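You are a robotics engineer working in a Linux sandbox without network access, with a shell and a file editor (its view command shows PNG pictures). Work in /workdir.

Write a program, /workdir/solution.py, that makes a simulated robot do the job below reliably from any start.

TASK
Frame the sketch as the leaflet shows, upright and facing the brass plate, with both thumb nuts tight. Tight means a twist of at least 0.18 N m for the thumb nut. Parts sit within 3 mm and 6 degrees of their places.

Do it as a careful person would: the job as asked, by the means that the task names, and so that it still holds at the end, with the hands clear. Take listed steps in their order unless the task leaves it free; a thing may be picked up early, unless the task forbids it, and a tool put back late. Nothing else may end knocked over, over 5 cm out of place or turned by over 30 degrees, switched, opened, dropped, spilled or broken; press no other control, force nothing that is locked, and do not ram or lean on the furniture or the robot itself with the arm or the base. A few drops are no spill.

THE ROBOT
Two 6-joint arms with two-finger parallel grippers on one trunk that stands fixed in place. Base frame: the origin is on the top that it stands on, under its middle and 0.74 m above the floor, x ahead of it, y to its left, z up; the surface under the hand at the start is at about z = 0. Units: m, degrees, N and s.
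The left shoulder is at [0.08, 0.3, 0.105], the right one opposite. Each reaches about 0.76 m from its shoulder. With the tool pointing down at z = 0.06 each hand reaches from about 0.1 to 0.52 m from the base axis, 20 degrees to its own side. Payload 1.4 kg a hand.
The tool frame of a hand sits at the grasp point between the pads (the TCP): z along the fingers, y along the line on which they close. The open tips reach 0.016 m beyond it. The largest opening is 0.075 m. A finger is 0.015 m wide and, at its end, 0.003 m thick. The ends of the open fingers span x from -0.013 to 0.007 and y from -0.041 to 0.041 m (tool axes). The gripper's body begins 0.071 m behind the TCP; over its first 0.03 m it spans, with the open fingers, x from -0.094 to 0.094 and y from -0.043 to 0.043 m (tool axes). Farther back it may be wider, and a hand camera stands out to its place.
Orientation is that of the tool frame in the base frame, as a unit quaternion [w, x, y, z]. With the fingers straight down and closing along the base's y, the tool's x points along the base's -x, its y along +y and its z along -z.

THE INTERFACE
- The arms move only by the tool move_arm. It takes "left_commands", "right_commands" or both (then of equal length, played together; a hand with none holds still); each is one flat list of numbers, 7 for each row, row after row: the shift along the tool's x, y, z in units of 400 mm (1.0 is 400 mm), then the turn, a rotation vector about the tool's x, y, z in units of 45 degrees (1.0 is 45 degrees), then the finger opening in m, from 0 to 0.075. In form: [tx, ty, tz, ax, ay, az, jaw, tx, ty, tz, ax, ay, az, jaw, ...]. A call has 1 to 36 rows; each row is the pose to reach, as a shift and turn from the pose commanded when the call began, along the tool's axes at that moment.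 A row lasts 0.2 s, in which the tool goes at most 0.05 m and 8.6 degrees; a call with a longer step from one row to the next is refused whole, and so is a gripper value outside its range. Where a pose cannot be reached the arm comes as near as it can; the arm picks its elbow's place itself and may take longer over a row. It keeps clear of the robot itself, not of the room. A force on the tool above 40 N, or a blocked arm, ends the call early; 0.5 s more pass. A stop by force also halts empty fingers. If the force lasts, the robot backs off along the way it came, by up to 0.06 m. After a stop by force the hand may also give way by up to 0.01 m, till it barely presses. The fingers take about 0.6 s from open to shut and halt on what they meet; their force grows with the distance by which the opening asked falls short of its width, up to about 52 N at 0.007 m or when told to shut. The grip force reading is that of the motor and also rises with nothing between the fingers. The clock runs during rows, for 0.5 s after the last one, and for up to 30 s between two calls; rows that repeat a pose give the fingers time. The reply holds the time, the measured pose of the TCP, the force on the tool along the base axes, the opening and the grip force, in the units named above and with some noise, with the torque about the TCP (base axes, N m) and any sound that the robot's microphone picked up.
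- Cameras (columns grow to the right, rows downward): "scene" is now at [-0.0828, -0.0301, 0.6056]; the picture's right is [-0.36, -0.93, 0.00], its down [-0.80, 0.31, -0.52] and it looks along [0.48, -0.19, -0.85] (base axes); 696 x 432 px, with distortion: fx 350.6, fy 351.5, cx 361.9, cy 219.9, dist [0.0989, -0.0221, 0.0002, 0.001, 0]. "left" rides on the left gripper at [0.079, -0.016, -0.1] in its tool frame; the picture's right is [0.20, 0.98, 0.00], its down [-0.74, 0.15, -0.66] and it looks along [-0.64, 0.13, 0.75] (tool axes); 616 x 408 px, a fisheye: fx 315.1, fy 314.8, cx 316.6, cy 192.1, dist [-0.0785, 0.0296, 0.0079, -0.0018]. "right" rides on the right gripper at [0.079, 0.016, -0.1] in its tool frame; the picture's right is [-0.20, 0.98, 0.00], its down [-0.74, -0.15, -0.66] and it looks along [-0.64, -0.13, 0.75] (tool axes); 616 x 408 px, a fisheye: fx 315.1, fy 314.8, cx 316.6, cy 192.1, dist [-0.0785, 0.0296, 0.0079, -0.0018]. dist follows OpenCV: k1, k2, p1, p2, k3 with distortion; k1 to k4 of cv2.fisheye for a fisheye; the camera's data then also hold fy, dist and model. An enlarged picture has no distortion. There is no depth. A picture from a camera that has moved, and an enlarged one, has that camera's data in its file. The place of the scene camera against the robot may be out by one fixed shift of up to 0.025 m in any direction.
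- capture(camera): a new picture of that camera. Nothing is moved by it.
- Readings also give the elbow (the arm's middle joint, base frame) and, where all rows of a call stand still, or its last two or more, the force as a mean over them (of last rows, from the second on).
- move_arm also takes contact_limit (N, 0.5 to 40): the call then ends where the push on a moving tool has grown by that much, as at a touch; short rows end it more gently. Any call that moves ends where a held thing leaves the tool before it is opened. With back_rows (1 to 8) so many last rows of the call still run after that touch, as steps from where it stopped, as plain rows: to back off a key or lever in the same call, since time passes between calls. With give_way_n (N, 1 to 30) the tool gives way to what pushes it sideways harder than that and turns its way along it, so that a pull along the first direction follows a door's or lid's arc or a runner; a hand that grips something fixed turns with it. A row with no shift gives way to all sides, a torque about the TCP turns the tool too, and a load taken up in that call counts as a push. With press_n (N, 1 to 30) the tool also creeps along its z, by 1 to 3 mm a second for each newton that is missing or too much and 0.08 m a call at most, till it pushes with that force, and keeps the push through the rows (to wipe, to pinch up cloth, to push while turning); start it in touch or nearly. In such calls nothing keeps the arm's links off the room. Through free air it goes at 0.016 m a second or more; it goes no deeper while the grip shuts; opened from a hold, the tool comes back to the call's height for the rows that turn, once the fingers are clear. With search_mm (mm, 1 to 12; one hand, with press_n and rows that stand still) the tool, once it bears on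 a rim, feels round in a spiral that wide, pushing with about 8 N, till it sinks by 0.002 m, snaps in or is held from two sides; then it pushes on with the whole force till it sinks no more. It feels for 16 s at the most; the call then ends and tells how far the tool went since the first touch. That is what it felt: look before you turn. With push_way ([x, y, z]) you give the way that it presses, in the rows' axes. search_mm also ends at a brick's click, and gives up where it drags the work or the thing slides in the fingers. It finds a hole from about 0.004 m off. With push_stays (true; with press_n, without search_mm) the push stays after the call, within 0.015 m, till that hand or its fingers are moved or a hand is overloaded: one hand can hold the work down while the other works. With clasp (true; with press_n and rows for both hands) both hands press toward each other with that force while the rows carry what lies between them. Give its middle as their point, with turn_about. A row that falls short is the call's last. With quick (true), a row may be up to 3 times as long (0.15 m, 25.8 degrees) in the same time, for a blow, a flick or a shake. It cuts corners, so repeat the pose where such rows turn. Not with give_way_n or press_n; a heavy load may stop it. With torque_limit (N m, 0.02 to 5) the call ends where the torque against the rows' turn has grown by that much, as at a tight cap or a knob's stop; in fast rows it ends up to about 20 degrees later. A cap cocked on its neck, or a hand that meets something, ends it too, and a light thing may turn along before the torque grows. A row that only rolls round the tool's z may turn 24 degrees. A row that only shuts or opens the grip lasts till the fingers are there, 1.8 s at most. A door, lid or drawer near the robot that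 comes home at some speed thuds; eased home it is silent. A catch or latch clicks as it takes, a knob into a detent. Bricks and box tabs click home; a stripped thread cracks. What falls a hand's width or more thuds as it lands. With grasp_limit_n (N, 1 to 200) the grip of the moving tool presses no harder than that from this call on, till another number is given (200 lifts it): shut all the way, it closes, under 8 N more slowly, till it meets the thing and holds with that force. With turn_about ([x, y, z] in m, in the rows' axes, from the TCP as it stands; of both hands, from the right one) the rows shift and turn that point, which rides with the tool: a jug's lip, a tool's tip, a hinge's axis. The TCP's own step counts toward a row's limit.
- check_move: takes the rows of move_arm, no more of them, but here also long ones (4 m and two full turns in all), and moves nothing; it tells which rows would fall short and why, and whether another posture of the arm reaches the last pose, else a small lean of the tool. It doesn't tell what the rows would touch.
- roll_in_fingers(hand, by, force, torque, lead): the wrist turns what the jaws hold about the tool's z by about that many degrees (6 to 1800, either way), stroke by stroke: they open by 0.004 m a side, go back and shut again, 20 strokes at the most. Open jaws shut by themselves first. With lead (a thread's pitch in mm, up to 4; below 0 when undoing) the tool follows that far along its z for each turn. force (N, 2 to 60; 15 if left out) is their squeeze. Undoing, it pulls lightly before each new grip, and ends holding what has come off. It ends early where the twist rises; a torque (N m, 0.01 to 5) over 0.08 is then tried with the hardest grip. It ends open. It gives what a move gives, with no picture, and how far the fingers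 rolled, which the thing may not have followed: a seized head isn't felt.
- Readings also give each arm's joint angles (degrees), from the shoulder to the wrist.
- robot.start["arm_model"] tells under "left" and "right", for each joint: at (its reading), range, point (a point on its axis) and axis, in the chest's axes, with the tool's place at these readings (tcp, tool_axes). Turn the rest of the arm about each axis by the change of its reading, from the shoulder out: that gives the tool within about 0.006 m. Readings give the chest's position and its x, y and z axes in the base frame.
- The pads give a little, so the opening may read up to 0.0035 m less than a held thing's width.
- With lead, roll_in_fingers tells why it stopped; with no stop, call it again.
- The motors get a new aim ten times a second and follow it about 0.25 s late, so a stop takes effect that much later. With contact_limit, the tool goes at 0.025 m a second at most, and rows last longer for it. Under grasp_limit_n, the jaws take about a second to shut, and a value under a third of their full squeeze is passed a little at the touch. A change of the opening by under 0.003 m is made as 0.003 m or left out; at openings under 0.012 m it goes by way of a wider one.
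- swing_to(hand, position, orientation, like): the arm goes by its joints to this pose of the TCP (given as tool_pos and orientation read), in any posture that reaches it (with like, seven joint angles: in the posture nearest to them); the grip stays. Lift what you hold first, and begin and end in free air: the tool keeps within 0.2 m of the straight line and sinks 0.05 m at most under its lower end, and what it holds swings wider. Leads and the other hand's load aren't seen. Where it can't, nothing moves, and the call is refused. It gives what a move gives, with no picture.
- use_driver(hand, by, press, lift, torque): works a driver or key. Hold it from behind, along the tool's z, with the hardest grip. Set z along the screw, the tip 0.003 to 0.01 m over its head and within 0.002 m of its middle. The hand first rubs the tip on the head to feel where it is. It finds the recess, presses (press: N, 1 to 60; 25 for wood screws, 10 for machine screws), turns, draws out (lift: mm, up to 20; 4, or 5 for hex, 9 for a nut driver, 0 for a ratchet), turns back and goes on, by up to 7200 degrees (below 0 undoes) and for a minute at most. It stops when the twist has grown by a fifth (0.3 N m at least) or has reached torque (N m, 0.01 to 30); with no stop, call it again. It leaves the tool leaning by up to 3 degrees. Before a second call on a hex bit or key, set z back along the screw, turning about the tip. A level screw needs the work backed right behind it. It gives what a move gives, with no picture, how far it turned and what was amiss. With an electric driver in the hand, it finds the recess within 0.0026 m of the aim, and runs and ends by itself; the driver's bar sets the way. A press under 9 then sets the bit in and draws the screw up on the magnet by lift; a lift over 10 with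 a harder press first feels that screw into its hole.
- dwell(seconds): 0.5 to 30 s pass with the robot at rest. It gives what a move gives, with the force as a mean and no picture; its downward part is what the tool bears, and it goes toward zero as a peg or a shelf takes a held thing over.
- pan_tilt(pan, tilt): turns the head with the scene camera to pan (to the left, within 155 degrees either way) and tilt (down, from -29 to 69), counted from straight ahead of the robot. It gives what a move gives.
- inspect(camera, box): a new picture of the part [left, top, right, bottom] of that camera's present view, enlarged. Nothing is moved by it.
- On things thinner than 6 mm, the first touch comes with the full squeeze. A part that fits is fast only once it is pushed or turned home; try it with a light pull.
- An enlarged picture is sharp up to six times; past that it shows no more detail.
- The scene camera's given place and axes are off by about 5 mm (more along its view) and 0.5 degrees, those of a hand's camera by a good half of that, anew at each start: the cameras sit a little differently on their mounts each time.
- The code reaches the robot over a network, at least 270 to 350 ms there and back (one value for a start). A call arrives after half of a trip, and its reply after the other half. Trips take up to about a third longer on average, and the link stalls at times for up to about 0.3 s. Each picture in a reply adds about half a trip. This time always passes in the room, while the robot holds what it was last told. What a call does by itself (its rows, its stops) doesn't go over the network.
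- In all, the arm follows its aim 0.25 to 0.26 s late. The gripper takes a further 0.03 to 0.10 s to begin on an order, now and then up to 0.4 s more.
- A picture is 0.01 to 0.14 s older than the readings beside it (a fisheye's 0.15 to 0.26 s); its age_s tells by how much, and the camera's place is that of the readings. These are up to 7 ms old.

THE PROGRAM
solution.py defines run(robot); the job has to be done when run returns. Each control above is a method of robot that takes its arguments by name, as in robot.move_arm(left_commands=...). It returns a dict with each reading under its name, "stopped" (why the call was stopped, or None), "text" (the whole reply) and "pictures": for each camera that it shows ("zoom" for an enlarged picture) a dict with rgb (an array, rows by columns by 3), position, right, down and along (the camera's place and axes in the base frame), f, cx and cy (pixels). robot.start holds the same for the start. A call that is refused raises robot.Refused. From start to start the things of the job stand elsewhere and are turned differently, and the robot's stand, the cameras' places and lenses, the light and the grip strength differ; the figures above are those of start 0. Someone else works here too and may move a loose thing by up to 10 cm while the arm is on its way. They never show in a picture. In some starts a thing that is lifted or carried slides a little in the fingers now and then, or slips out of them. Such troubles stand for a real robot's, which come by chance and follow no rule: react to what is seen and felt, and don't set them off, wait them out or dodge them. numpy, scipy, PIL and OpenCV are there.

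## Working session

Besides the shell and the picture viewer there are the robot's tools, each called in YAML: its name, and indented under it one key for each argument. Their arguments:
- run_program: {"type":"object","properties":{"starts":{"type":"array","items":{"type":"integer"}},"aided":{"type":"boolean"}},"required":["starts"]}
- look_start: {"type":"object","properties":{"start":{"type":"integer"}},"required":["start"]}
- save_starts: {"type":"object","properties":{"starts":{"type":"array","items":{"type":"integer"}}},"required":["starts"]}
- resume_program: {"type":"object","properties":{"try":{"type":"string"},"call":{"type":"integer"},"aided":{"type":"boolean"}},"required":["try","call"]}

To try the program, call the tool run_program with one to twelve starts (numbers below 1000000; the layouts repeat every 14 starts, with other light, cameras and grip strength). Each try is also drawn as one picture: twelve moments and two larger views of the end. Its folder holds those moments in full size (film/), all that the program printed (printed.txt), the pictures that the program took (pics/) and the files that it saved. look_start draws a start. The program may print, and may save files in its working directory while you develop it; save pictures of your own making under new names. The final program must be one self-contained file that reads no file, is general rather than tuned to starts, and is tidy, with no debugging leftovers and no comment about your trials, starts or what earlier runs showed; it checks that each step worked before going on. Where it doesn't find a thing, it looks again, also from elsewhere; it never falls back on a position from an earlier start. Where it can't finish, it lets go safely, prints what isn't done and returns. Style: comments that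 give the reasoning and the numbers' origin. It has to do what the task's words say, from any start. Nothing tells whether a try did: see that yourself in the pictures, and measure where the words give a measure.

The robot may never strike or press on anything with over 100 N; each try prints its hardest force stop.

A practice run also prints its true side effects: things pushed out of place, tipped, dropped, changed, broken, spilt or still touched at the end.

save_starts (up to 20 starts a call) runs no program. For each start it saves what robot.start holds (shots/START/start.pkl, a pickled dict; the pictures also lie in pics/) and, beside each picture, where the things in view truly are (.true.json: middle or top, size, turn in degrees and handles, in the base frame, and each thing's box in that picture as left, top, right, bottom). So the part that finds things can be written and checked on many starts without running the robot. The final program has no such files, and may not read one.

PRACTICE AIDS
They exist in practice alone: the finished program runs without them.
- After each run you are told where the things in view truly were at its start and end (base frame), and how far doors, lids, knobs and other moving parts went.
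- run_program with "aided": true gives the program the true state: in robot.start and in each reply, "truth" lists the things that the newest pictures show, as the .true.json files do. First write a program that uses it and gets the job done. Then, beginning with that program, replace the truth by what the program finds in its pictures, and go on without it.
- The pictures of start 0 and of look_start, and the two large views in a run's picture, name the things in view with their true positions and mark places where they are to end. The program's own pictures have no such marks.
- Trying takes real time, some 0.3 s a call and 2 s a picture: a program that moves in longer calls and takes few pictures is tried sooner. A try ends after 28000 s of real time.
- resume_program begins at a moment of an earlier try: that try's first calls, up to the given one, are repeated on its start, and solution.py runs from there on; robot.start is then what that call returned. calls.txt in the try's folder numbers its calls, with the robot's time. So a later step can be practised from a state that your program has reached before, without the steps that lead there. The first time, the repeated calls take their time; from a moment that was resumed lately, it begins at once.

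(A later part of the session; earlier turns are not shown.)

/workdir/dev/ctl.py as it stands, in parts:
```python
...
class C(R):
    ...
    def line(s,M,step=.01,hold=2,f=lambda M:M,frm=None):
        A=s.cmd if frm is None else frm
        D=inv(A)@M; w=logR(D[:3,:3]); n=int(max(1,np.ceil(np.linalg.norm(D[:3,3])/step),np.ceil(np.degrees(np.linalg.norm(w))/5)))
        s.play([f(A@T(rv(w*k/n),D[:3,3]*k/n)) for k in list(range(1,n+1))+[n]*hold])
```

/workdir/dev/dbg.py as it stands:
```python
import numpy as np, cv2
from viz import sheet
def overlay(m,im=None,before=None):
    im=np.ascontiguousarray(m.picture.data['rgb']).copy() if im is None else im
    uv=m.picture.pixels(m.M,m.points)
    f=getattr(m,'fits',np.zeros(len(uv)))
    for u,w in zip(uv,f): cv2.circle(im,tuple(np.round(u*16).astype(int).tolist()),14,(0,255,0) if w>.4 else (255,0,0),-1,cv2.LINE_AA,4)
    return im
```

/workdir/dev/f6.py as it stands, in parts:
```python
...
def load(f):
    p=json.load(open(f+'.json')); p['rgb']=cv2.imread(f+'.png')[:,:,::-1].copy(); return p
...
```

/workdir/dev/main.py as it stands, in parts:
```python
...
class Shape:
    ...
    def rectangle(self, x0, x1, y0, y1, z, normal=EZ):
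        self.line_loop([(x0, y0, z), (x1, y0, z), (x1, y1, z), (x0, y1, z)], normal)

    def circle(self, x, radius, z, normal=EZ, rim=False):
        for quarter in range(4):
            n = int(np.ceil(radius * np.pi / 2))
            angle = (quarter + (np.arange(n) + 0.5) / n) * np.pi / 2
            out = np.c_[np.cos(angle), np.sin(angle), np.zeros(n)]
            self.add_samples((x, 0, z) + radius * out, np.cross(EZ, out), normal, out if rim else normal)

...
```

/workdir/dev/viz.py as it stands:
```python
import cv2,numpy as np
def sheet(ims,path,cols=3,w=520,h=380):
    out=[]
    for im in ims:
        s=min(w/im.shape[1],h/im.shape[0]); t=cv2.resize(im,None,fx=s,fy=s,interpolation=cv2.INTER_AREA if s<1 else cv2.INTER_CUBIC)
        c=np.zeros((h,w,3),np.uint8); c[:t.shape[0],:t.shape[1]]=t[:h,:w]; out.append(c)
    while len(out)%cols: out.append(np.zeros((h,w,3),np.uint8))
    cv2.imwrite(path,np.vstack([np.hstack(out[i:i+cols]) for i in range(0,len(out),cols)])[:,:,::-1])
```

View /tmp/a.png

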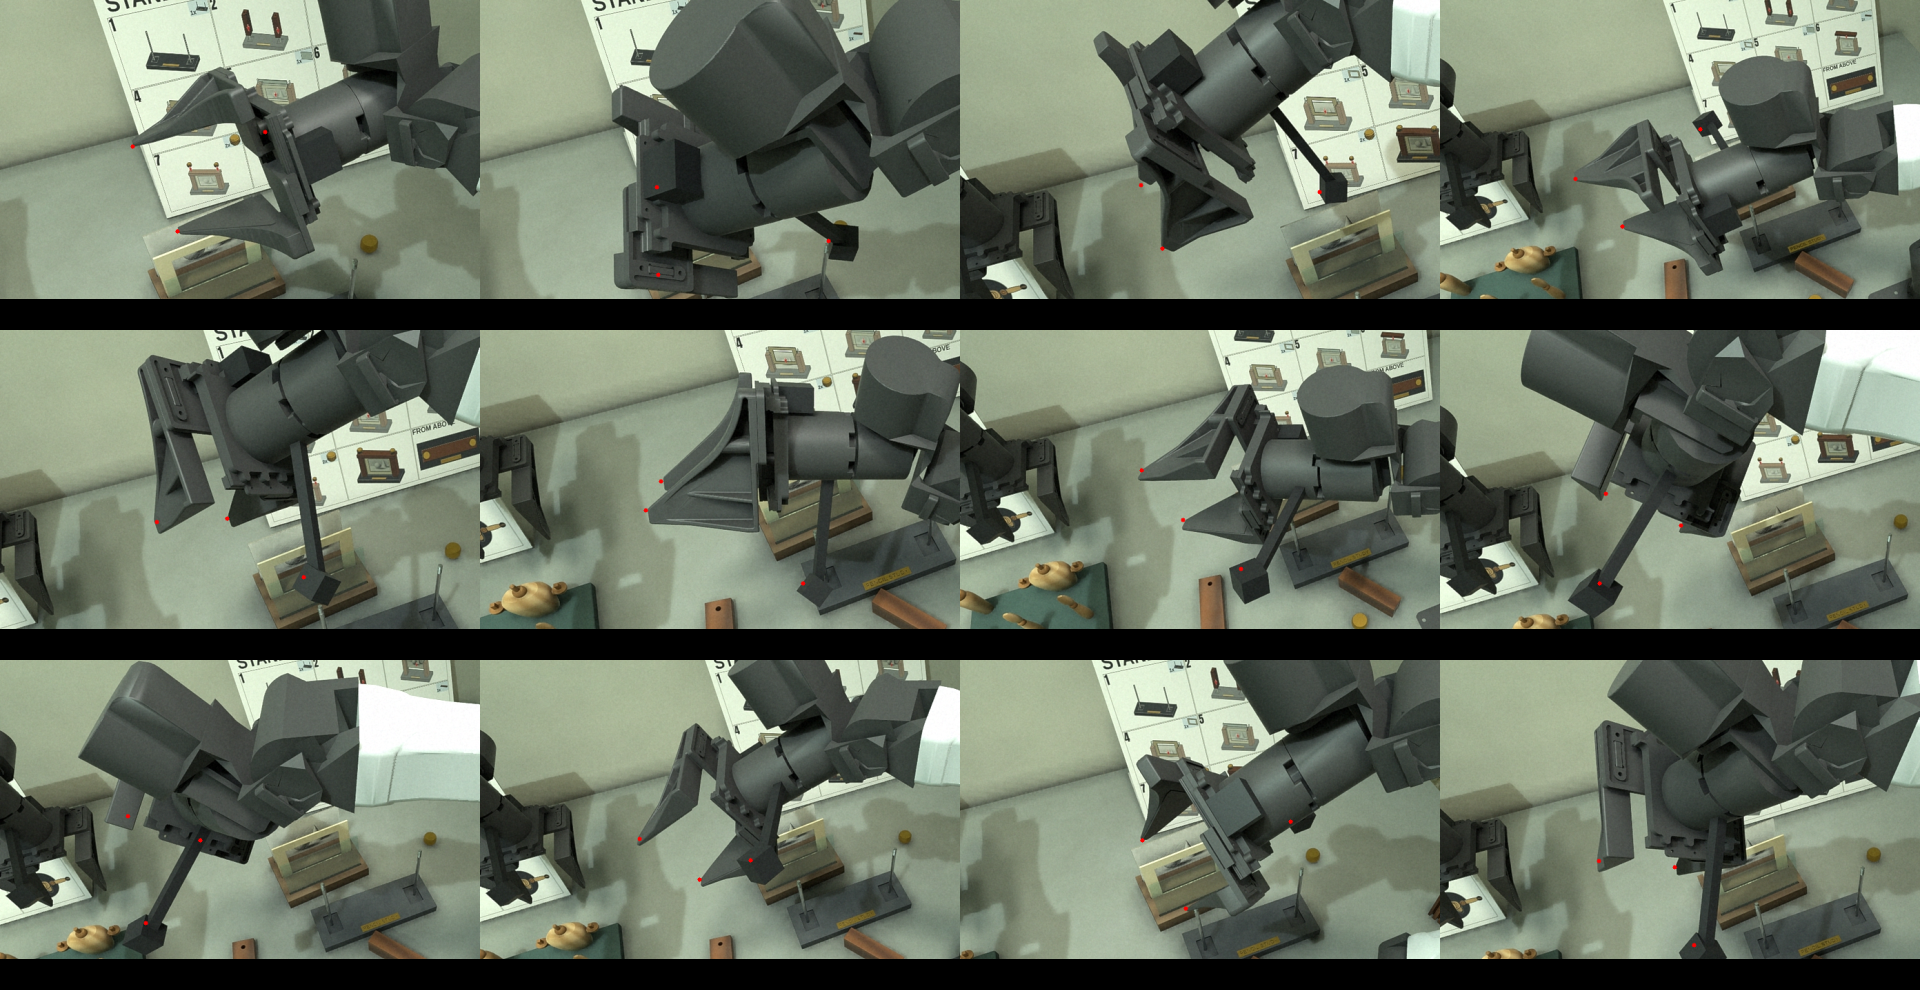

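View /tmp/b.png

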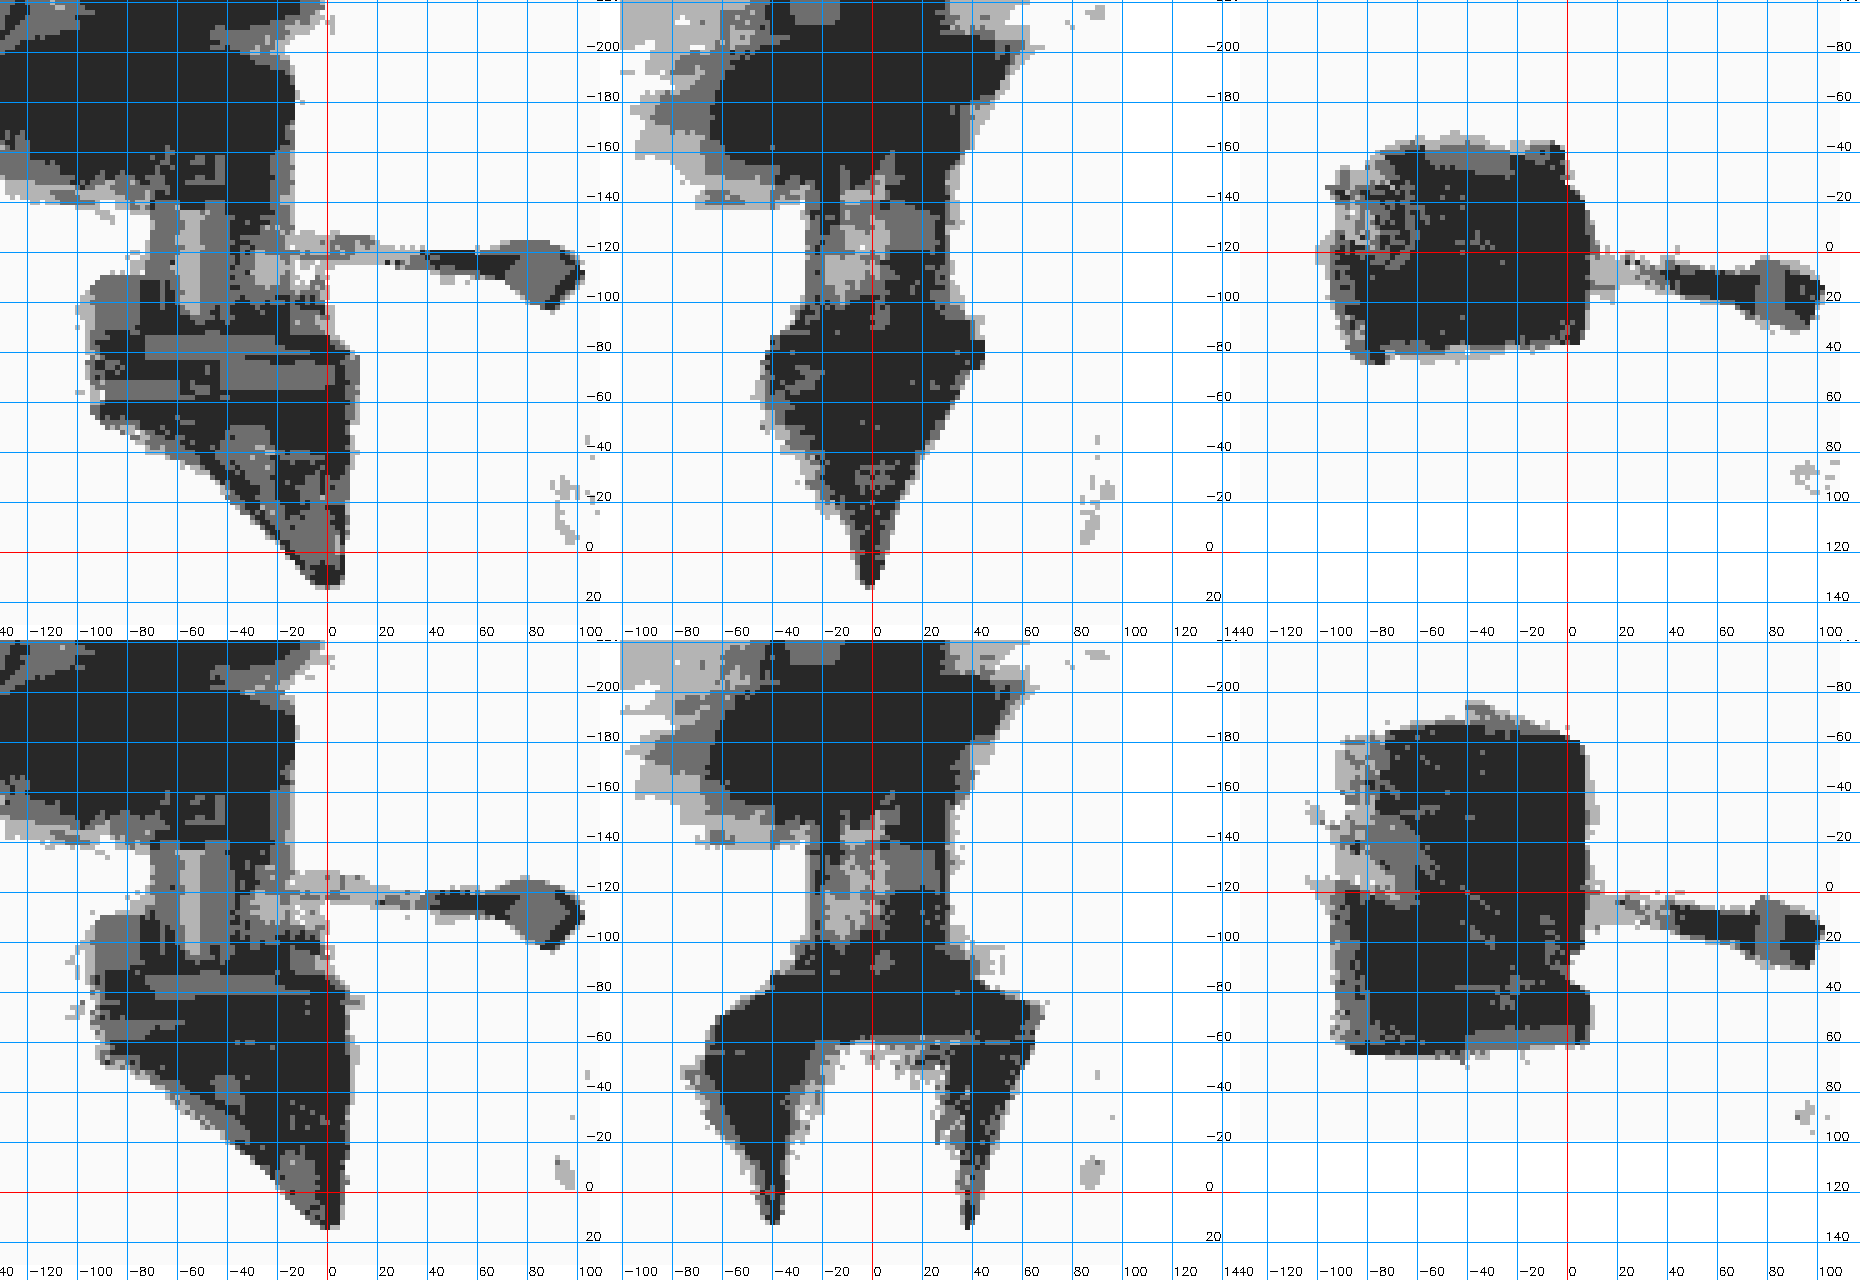

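```bash
cd /workdir
python - <<'EOF'
import json,glob,numpy as np,cv2,sys,pickle
sys.path.insert(0,'dev')
from viz import sheet
ims=[]; ALL={}
for i in range(14):
    o={}
    for f in glob.glob(f'shots/{i}/pics/*.true.json'):
        for t in json.load(open(f))['things']: o[(t['name'],tuple(t['centre']))]=t
    ALL[i]=list(o.values())
    im=np.full((380,520,3),255,np.uint8); px=lambda x,y:(int((.45-y)*480),int((.7-x)*480))
    for t in o.values():
        c=t['centre']; s=t['size'][:2]
        if t.get('tilt',0)>80: s=[t['size'][0],t['size'][2]]
        a=np.radians(t['yaw']); R=np.array([[np.cos(a),-np.sin(a)],[np.sin(a),np.cos(a)]])
        P=np.array([[-1,-1],[1,-1],[1,1],[-1,1]])*s/2@R.T+c[:2]
        col={'frame base':(0,0,200),'frame side':(200,0,0),'top rail':(150,60,0),'thumb nut':(200,160,0)}.get(t['name'],(120,120,120))
        cv2.polylines(im,[np.array([px(*p) for p in P])],True,col,1)
        if t['name']=='frame base': cv2.line(im,px(*P[0]),px(*P[1]),(255,150,0),2)
        if 'leaflet' in t['name']: print(i,t['name'],c,t['size'],t['yaw'])
    for r in (.2,.275,.35): cv2.circle(im,px(.06,-.3),int(r*480),(200,230,200),1)
    cv2.circle(im,px(.06,-.3),22,(0,0,0),-1); cv2.circle(im,px(0,0),22,(0,0,0),-1); cv2.putText(im,str(i),(5,20),0,.7,(0,0,0),2); cv2.rectangle(im,(0,0),(519,379),(0,0,0))
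    ims.append(im)
sheet(ims,'/tmp/a.png',4,480,350); pickle.dump(ALL,open('dev/layouts.pkl','wb'))
print({t['name'] for v in ALL.values() for t in v})
EOF
```

```text
4 framing leaflet [0.589, -0.28, 0.133] [0.42, 0.193, 0.265] -90.0
6 framing leaflet [0.551, -0.222, 0.133] [0.42, 0.193, 0.265] -97.0
8 framing leaflet [0.575, -0.176, 0.133] [0.42, 0.193, 0.265] -87.0
13 framing leaflet [0.552, -0.213, 0.133] [0.42, 0.193, 0.265] -88.0
{'sheet rack', 'manikin thigh', 'manikin chest', 'peg board', 'framing leaflet', 'top rail', 'frame base', 'ball and cone sketch', 'manikin upper arm', 'frame side', 'window mount', 'thumb nut', 'manikin forearm', 'acrylic pane', 'manikin shin'}
```

View /tmp/a.png

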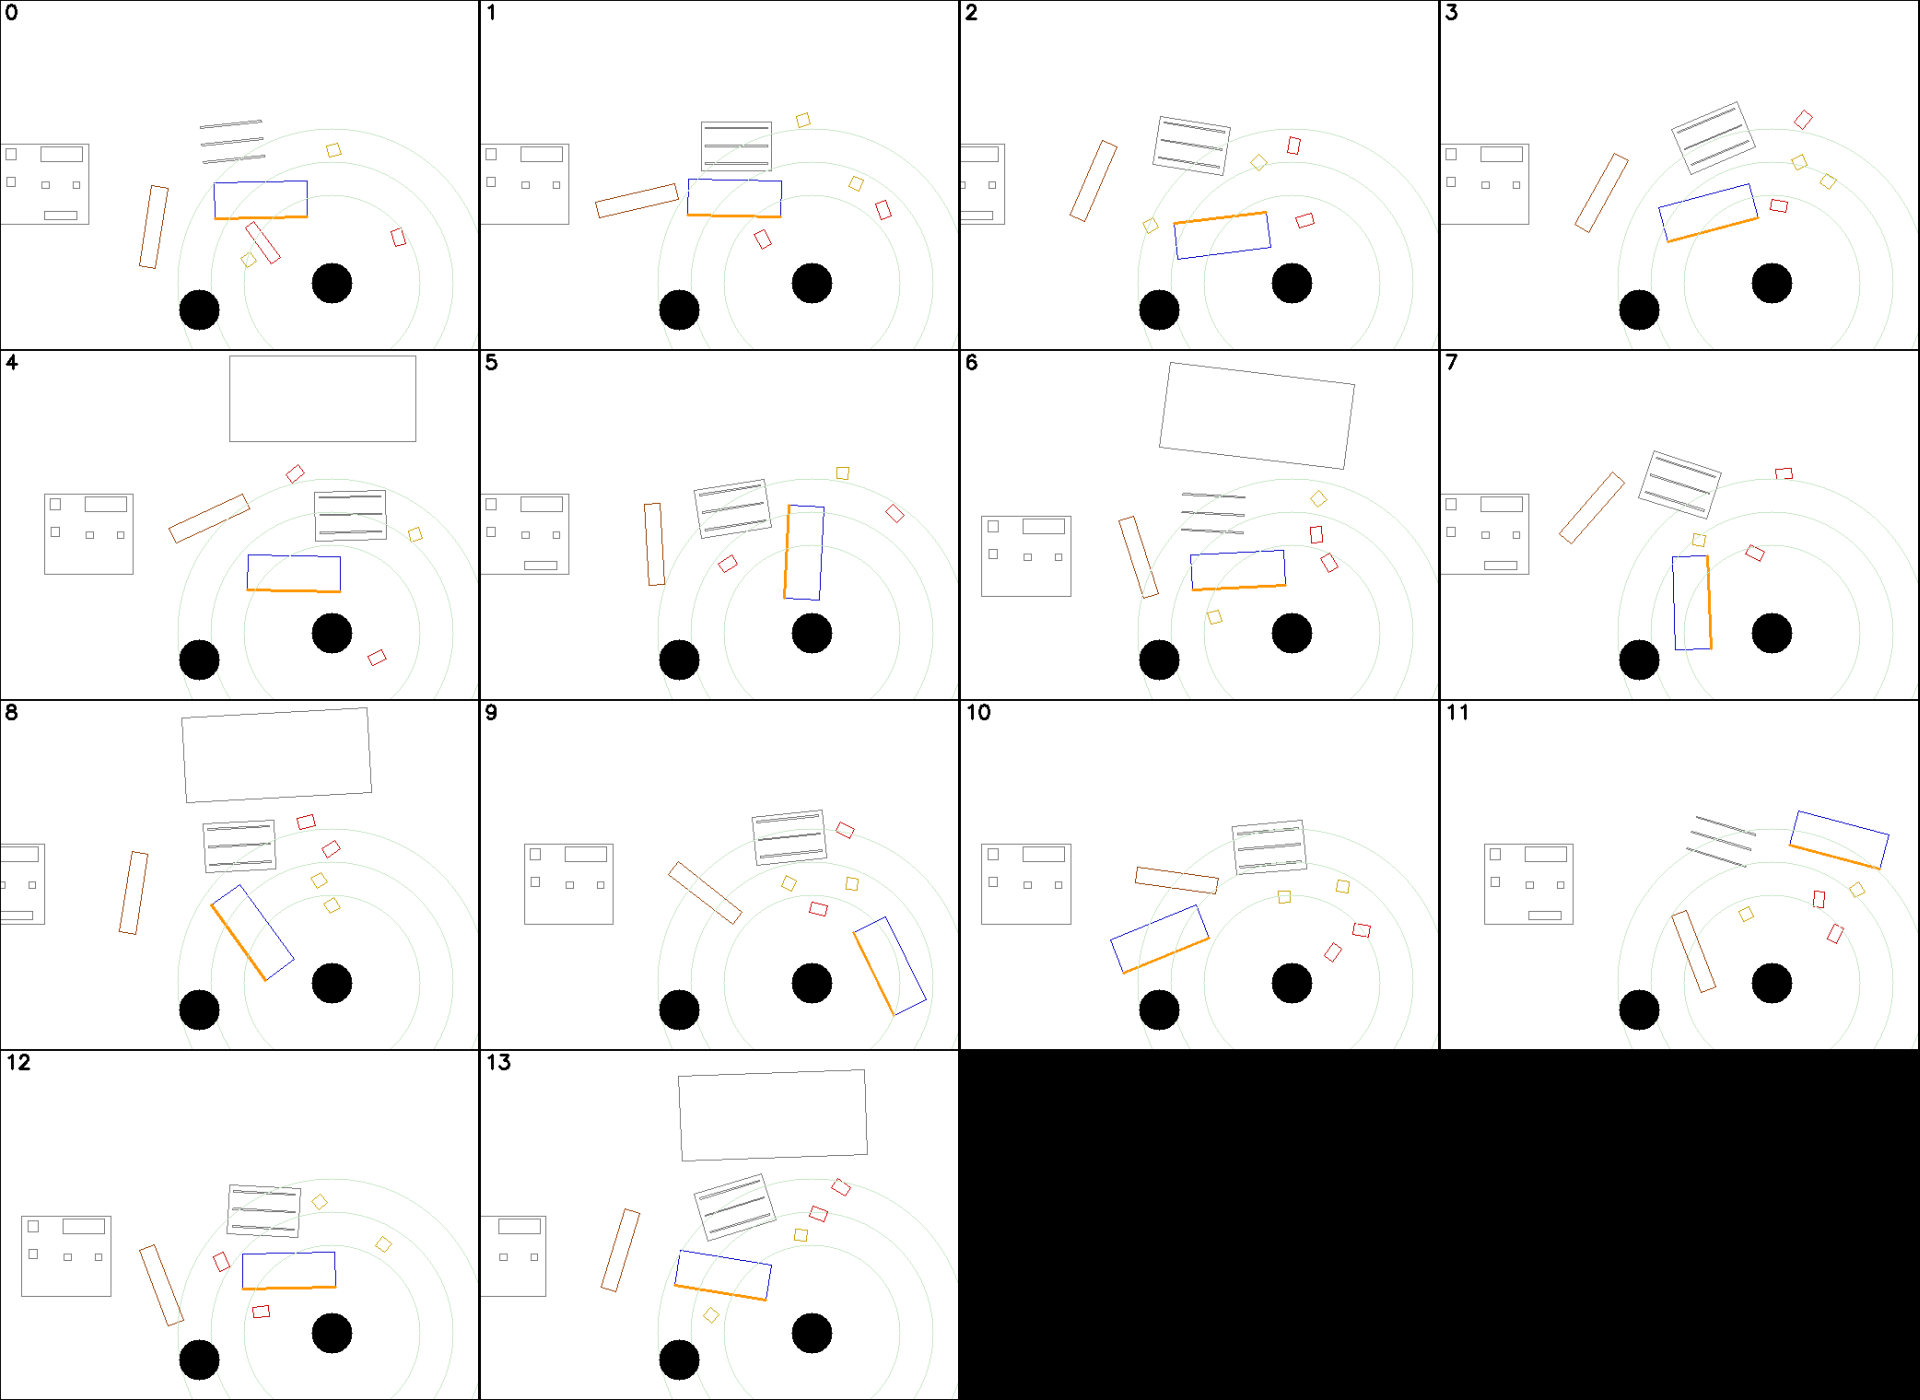

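```bash
cd /workdir; ls runs/008_start0 runs/007_start0; head -c 1500 runs/008_start0/calls.txt; cat runs/007_start0/printed.txt | tail -40
```

```text
runs/007_start0:
calls.txt
film
film.png
pics
printed.txt
solution.py

runs/008_start0:
calls.txt
film
film.png
fr.pkl
log.pkl
pics
printed.txt
solution.py
1 1.3 s swing_to
2 2.7 s move_arm
3 4.1 s move_arm
4 5.5 s move_arm
5 7.0 s move_arm
6 8.4 s move_arm
7 9.8 s move_arm
8 11.3 s move_arm
9 12.7 s move_arm
10 14.1 s move_arm
11 15.5 s move_arm
12 17.0 s move_arm
13 18.4 s move_arm
14 19.9 s move_arm
15 21.3 s move_arm
16 22.8 s move_arm
17 24.2 s move_arm
18 25.6 s move_arm
19 27.1 s move_arm
20 28.6 s move_arm
21 30.1 s move_arm
22 31.6 s move_arm
23 33.2 s move_arm
24 34.6 s move_arm
25 36.1 s move_arm
26 37.5 s move_arm
27 38.9 s move_arm
28 40.4 s move_arm
29 41.8 s move_arm
30 43.2 s move_arm
31 44.7 s move_arm
32 46.1 s move_arm
33 47.5 s move_arm
34 49.0 s move_arm
35 50.6 s move_arm
36 52.0 s move_arm
37 53.4 s move_arm
38 54.8 s move_arm
39 56.3 s move_arm
40 57.7 s move_arm
41 59.2 s move_arm
42 60.6 s move_arm
43 62.1 s move_arm
44 63.6 s move_arm
45 64.8 s move_arm
46 66.7 s dwell
47 68.5 s dwell
48 70.3 s dwell
49 72.1 s dwell
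50 74.0 s dwell
51 82.0 s move_arm
52 90.1 s move_arm
53 98.2 s move_arm
54 106.2 s move_arm
55 114.2 s move_arm
56 122.2 s move_arm
57 130.3 s move_arm
58 138.4 s move_arm
59 139.7 s swing_to
60 142.4 s move_arm
61 144.2 s move_arm
62 144.5 s capture
63 147.0 s move_arm
64 149.0 s move_arm
65 149.3 s capture
66 152.5 s move_arm
67 152.8 s capture
68 155.8 s move_arm
69 156.2 s capture
70 158.0 s move_arm
71 158.3 s capture
72 160.8 s move_arm
73 161.1 s capture
74 163.5 s move_arm
75 163.9 s capture
76 167.5 s move_arm
77 167.8 s capture
78 170.0 s move_arm
79 172.4 s move_arm
Traceback (most recent call last):
  File "solution.py", line 15, in run
    r.play([fk(qc+A*a) for a in np.repeat([2,-1.7,1.45,-1.25,1.1,-1,.9,-.8,.7,-.6,.5,0],3)]); data.append(('dither',qc,r.qq()))
    ~~~~~~^^^^^^^^^^^^^^^^^^^^^^^^^^^^^^^^^^^^^^^^^^^^^^^^^^^^^^^^^^^^^^^^^^^^^^^^^^^^^^^^^^
  File "/workdir/dev/ctl.py", line 23, in play
    s.last=s.r.move_arm(right_commands=[float(v) for v in rows],**kw); s.cmd=M
           ~~~~~~~~~~~~^^^^^^^^^^^^^^^^^^^^^^^^^^^^^^^^^^^^^^^^^^^^^^
Refused: row 4 steps farther than a row can; nothing moved
```

```bash
cd /workdir; cat runs/008_start0/solution.py | head -24; grep -a dither runs/008_start0/printed.txt | head -12; python - <<'EOF'
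import pickle,numpy as np
np.set_printoptions(suppress=True,linewidth=200,precision=2)
for d in pickle.load(open('/workdir/runs/008_start0/fr.pkl','rb'))[-13:]: print(d[0],d[2]-d[1])
EOF
```

```text
import sys; sys.path.insert(0,'/workdir/dev')
from ctl import *
def run(robot):
    r=C(robot); rng=np.random.default_rng(1)
    M0=T(ry(-20)@DOWN,[.33,-.3,.18]); r.swing(M0); q0=ik(M0)
    data=[]
    # staircase in all joints
    for s in list(np.arange(0,3.1,.3))+list(np.arange(3,-3.1,-.3))+list(np.arange(-3,0.1,.3)):
        qc=q0+s*np.array([1,1,1,-1,1,1]); r.play([fk(qc)]*3); data.append(('stair',qc,r.qq()))
    r.play([fk(qc+2)]*2); data.append(('step',qc+2,r.qq()))
    for k in range(5): r.last=robot.dwell(seconds=1); data.append(('dwell',qc+2,r.qq()))
    # decaying dither
    for k in range(8):
        qc=q0+rng.uniform(-1.5,1.5,6); A=np.array([.5,.5,1.2,.8,.9,.9])
        r.play([fk(qc+A*a) for a in np.convolve(np.repeat([1.5,-1.4,1.3,-1.2,1.1,-1,.9,-.8,.7,-.6,.5,0],3),[.5,.5])[:36]]); data.append(('dither',qc,r.qq()))
    pickle.dump(data,open('fr.pkl','wb'))
    for t,qc,q in data: print(t,qc-q0,q-qc)
    # pinch a rod and lift
    off=np.array([-0.54,-0.52+.3,-0.22+.65,-3.41,-2.49,1.2])
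    def cal(M): return fk(ik(T(None,[.0165,.0042,0])@M)-off)
    G=T(rz(0)@DOWN,[.2494,-.219,.10])
    r.swing(cal(T(ry(-10)@DOWN,[.24,-.219,.19]))); A=T(ry(-10)@DOWN,[.24,-.219,.19])
    r.line(T(None,[0,0,.03])@G,f=cal,frm=A); r.line(G,f=cal,frm=T(None,[0,0,.03])@G)
    r.snap('right'); r.jaw['right']=0; r.play([r.cmd]*6); print(r.last['right_width'],r.last['right_grasp_force'],r.last['right_contact_force'])
dither [ 0.04  1.35 -1.07  1.35 -0.56 -0.23] [ 0.09  0.07  0.09  0.16  0.08 -0.03]
dither [ 0.98 -0.27  0.15 -1.42  0.76  0.11] [ 0.08 -0.1   0.36 -0.02  0.31  0.17]
dither [-0.51  0.87 -0.59 -0.14 -1.1  -0.29] [ 0.13  0.11  0.32 -0.01  0.2   0.18]
dither [-0.89 -0.71  0.75 -0.66 -0.04  1.44] [ 0.07 -0.03  0.11  0.26  0.05  0.06]
dither [ 1.38  0.67  0.12 -0.67 -1.02  1.41] [0.03 0.21 0.28 0.12 0.13 0.16]
dither [ 0.05 -1.15  0.37  0.83  0.34  1.25] [ 0.18 -0.13  0.23  0.05  0.16  0.05]
dither [-1.38  0.09 -0.12 -1.31  0.42  1.06] [0.19 0.1  0.18 0.09 0.15 0.09]
dither [ 0.28 -0.72  1.02  0.03  0.03  0.76] [0.1  0.1  0.05 0.19 0.19 0.16]
dwell [-0.36 -0.33 -0.7  -0.45 -0.56 -0.67]
dwell [-0.34 -0.26 -0.73 -0.38 -0.55 -0.65]
dwell [-0.32 -0.28 -0.68 -0.4  -0.55 -0.63]
dwell [-0.29 -0.35 -0.6  -0.42 -0.54 -0.6 ]
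dwell [-0.28 -0.29 -0.62 -0.35 -0.52 -0.48]
dither [ 0.09  0.07  0.09  0.16  0.08 -0.03]
dither [ 0.08 -0.1   0.36 -0.02  0.31  0.17]
dither [ 0.13  0.11  0.32 -0.01  0.2   0.18]
dither [ 0.07 -0.03  0.11  0.26  0.05  0.06]
dither [0.03 0.21 0.28 0.12 0.13 0.16]
dither [ 0.18 -0.13  0.23  0.05  0.16  0.05]
dither [0.19 0.1  0.18 0.09 0.15 0.09]
dither [0.1  0.1  0.05 0.19 0.19 0.16]
```

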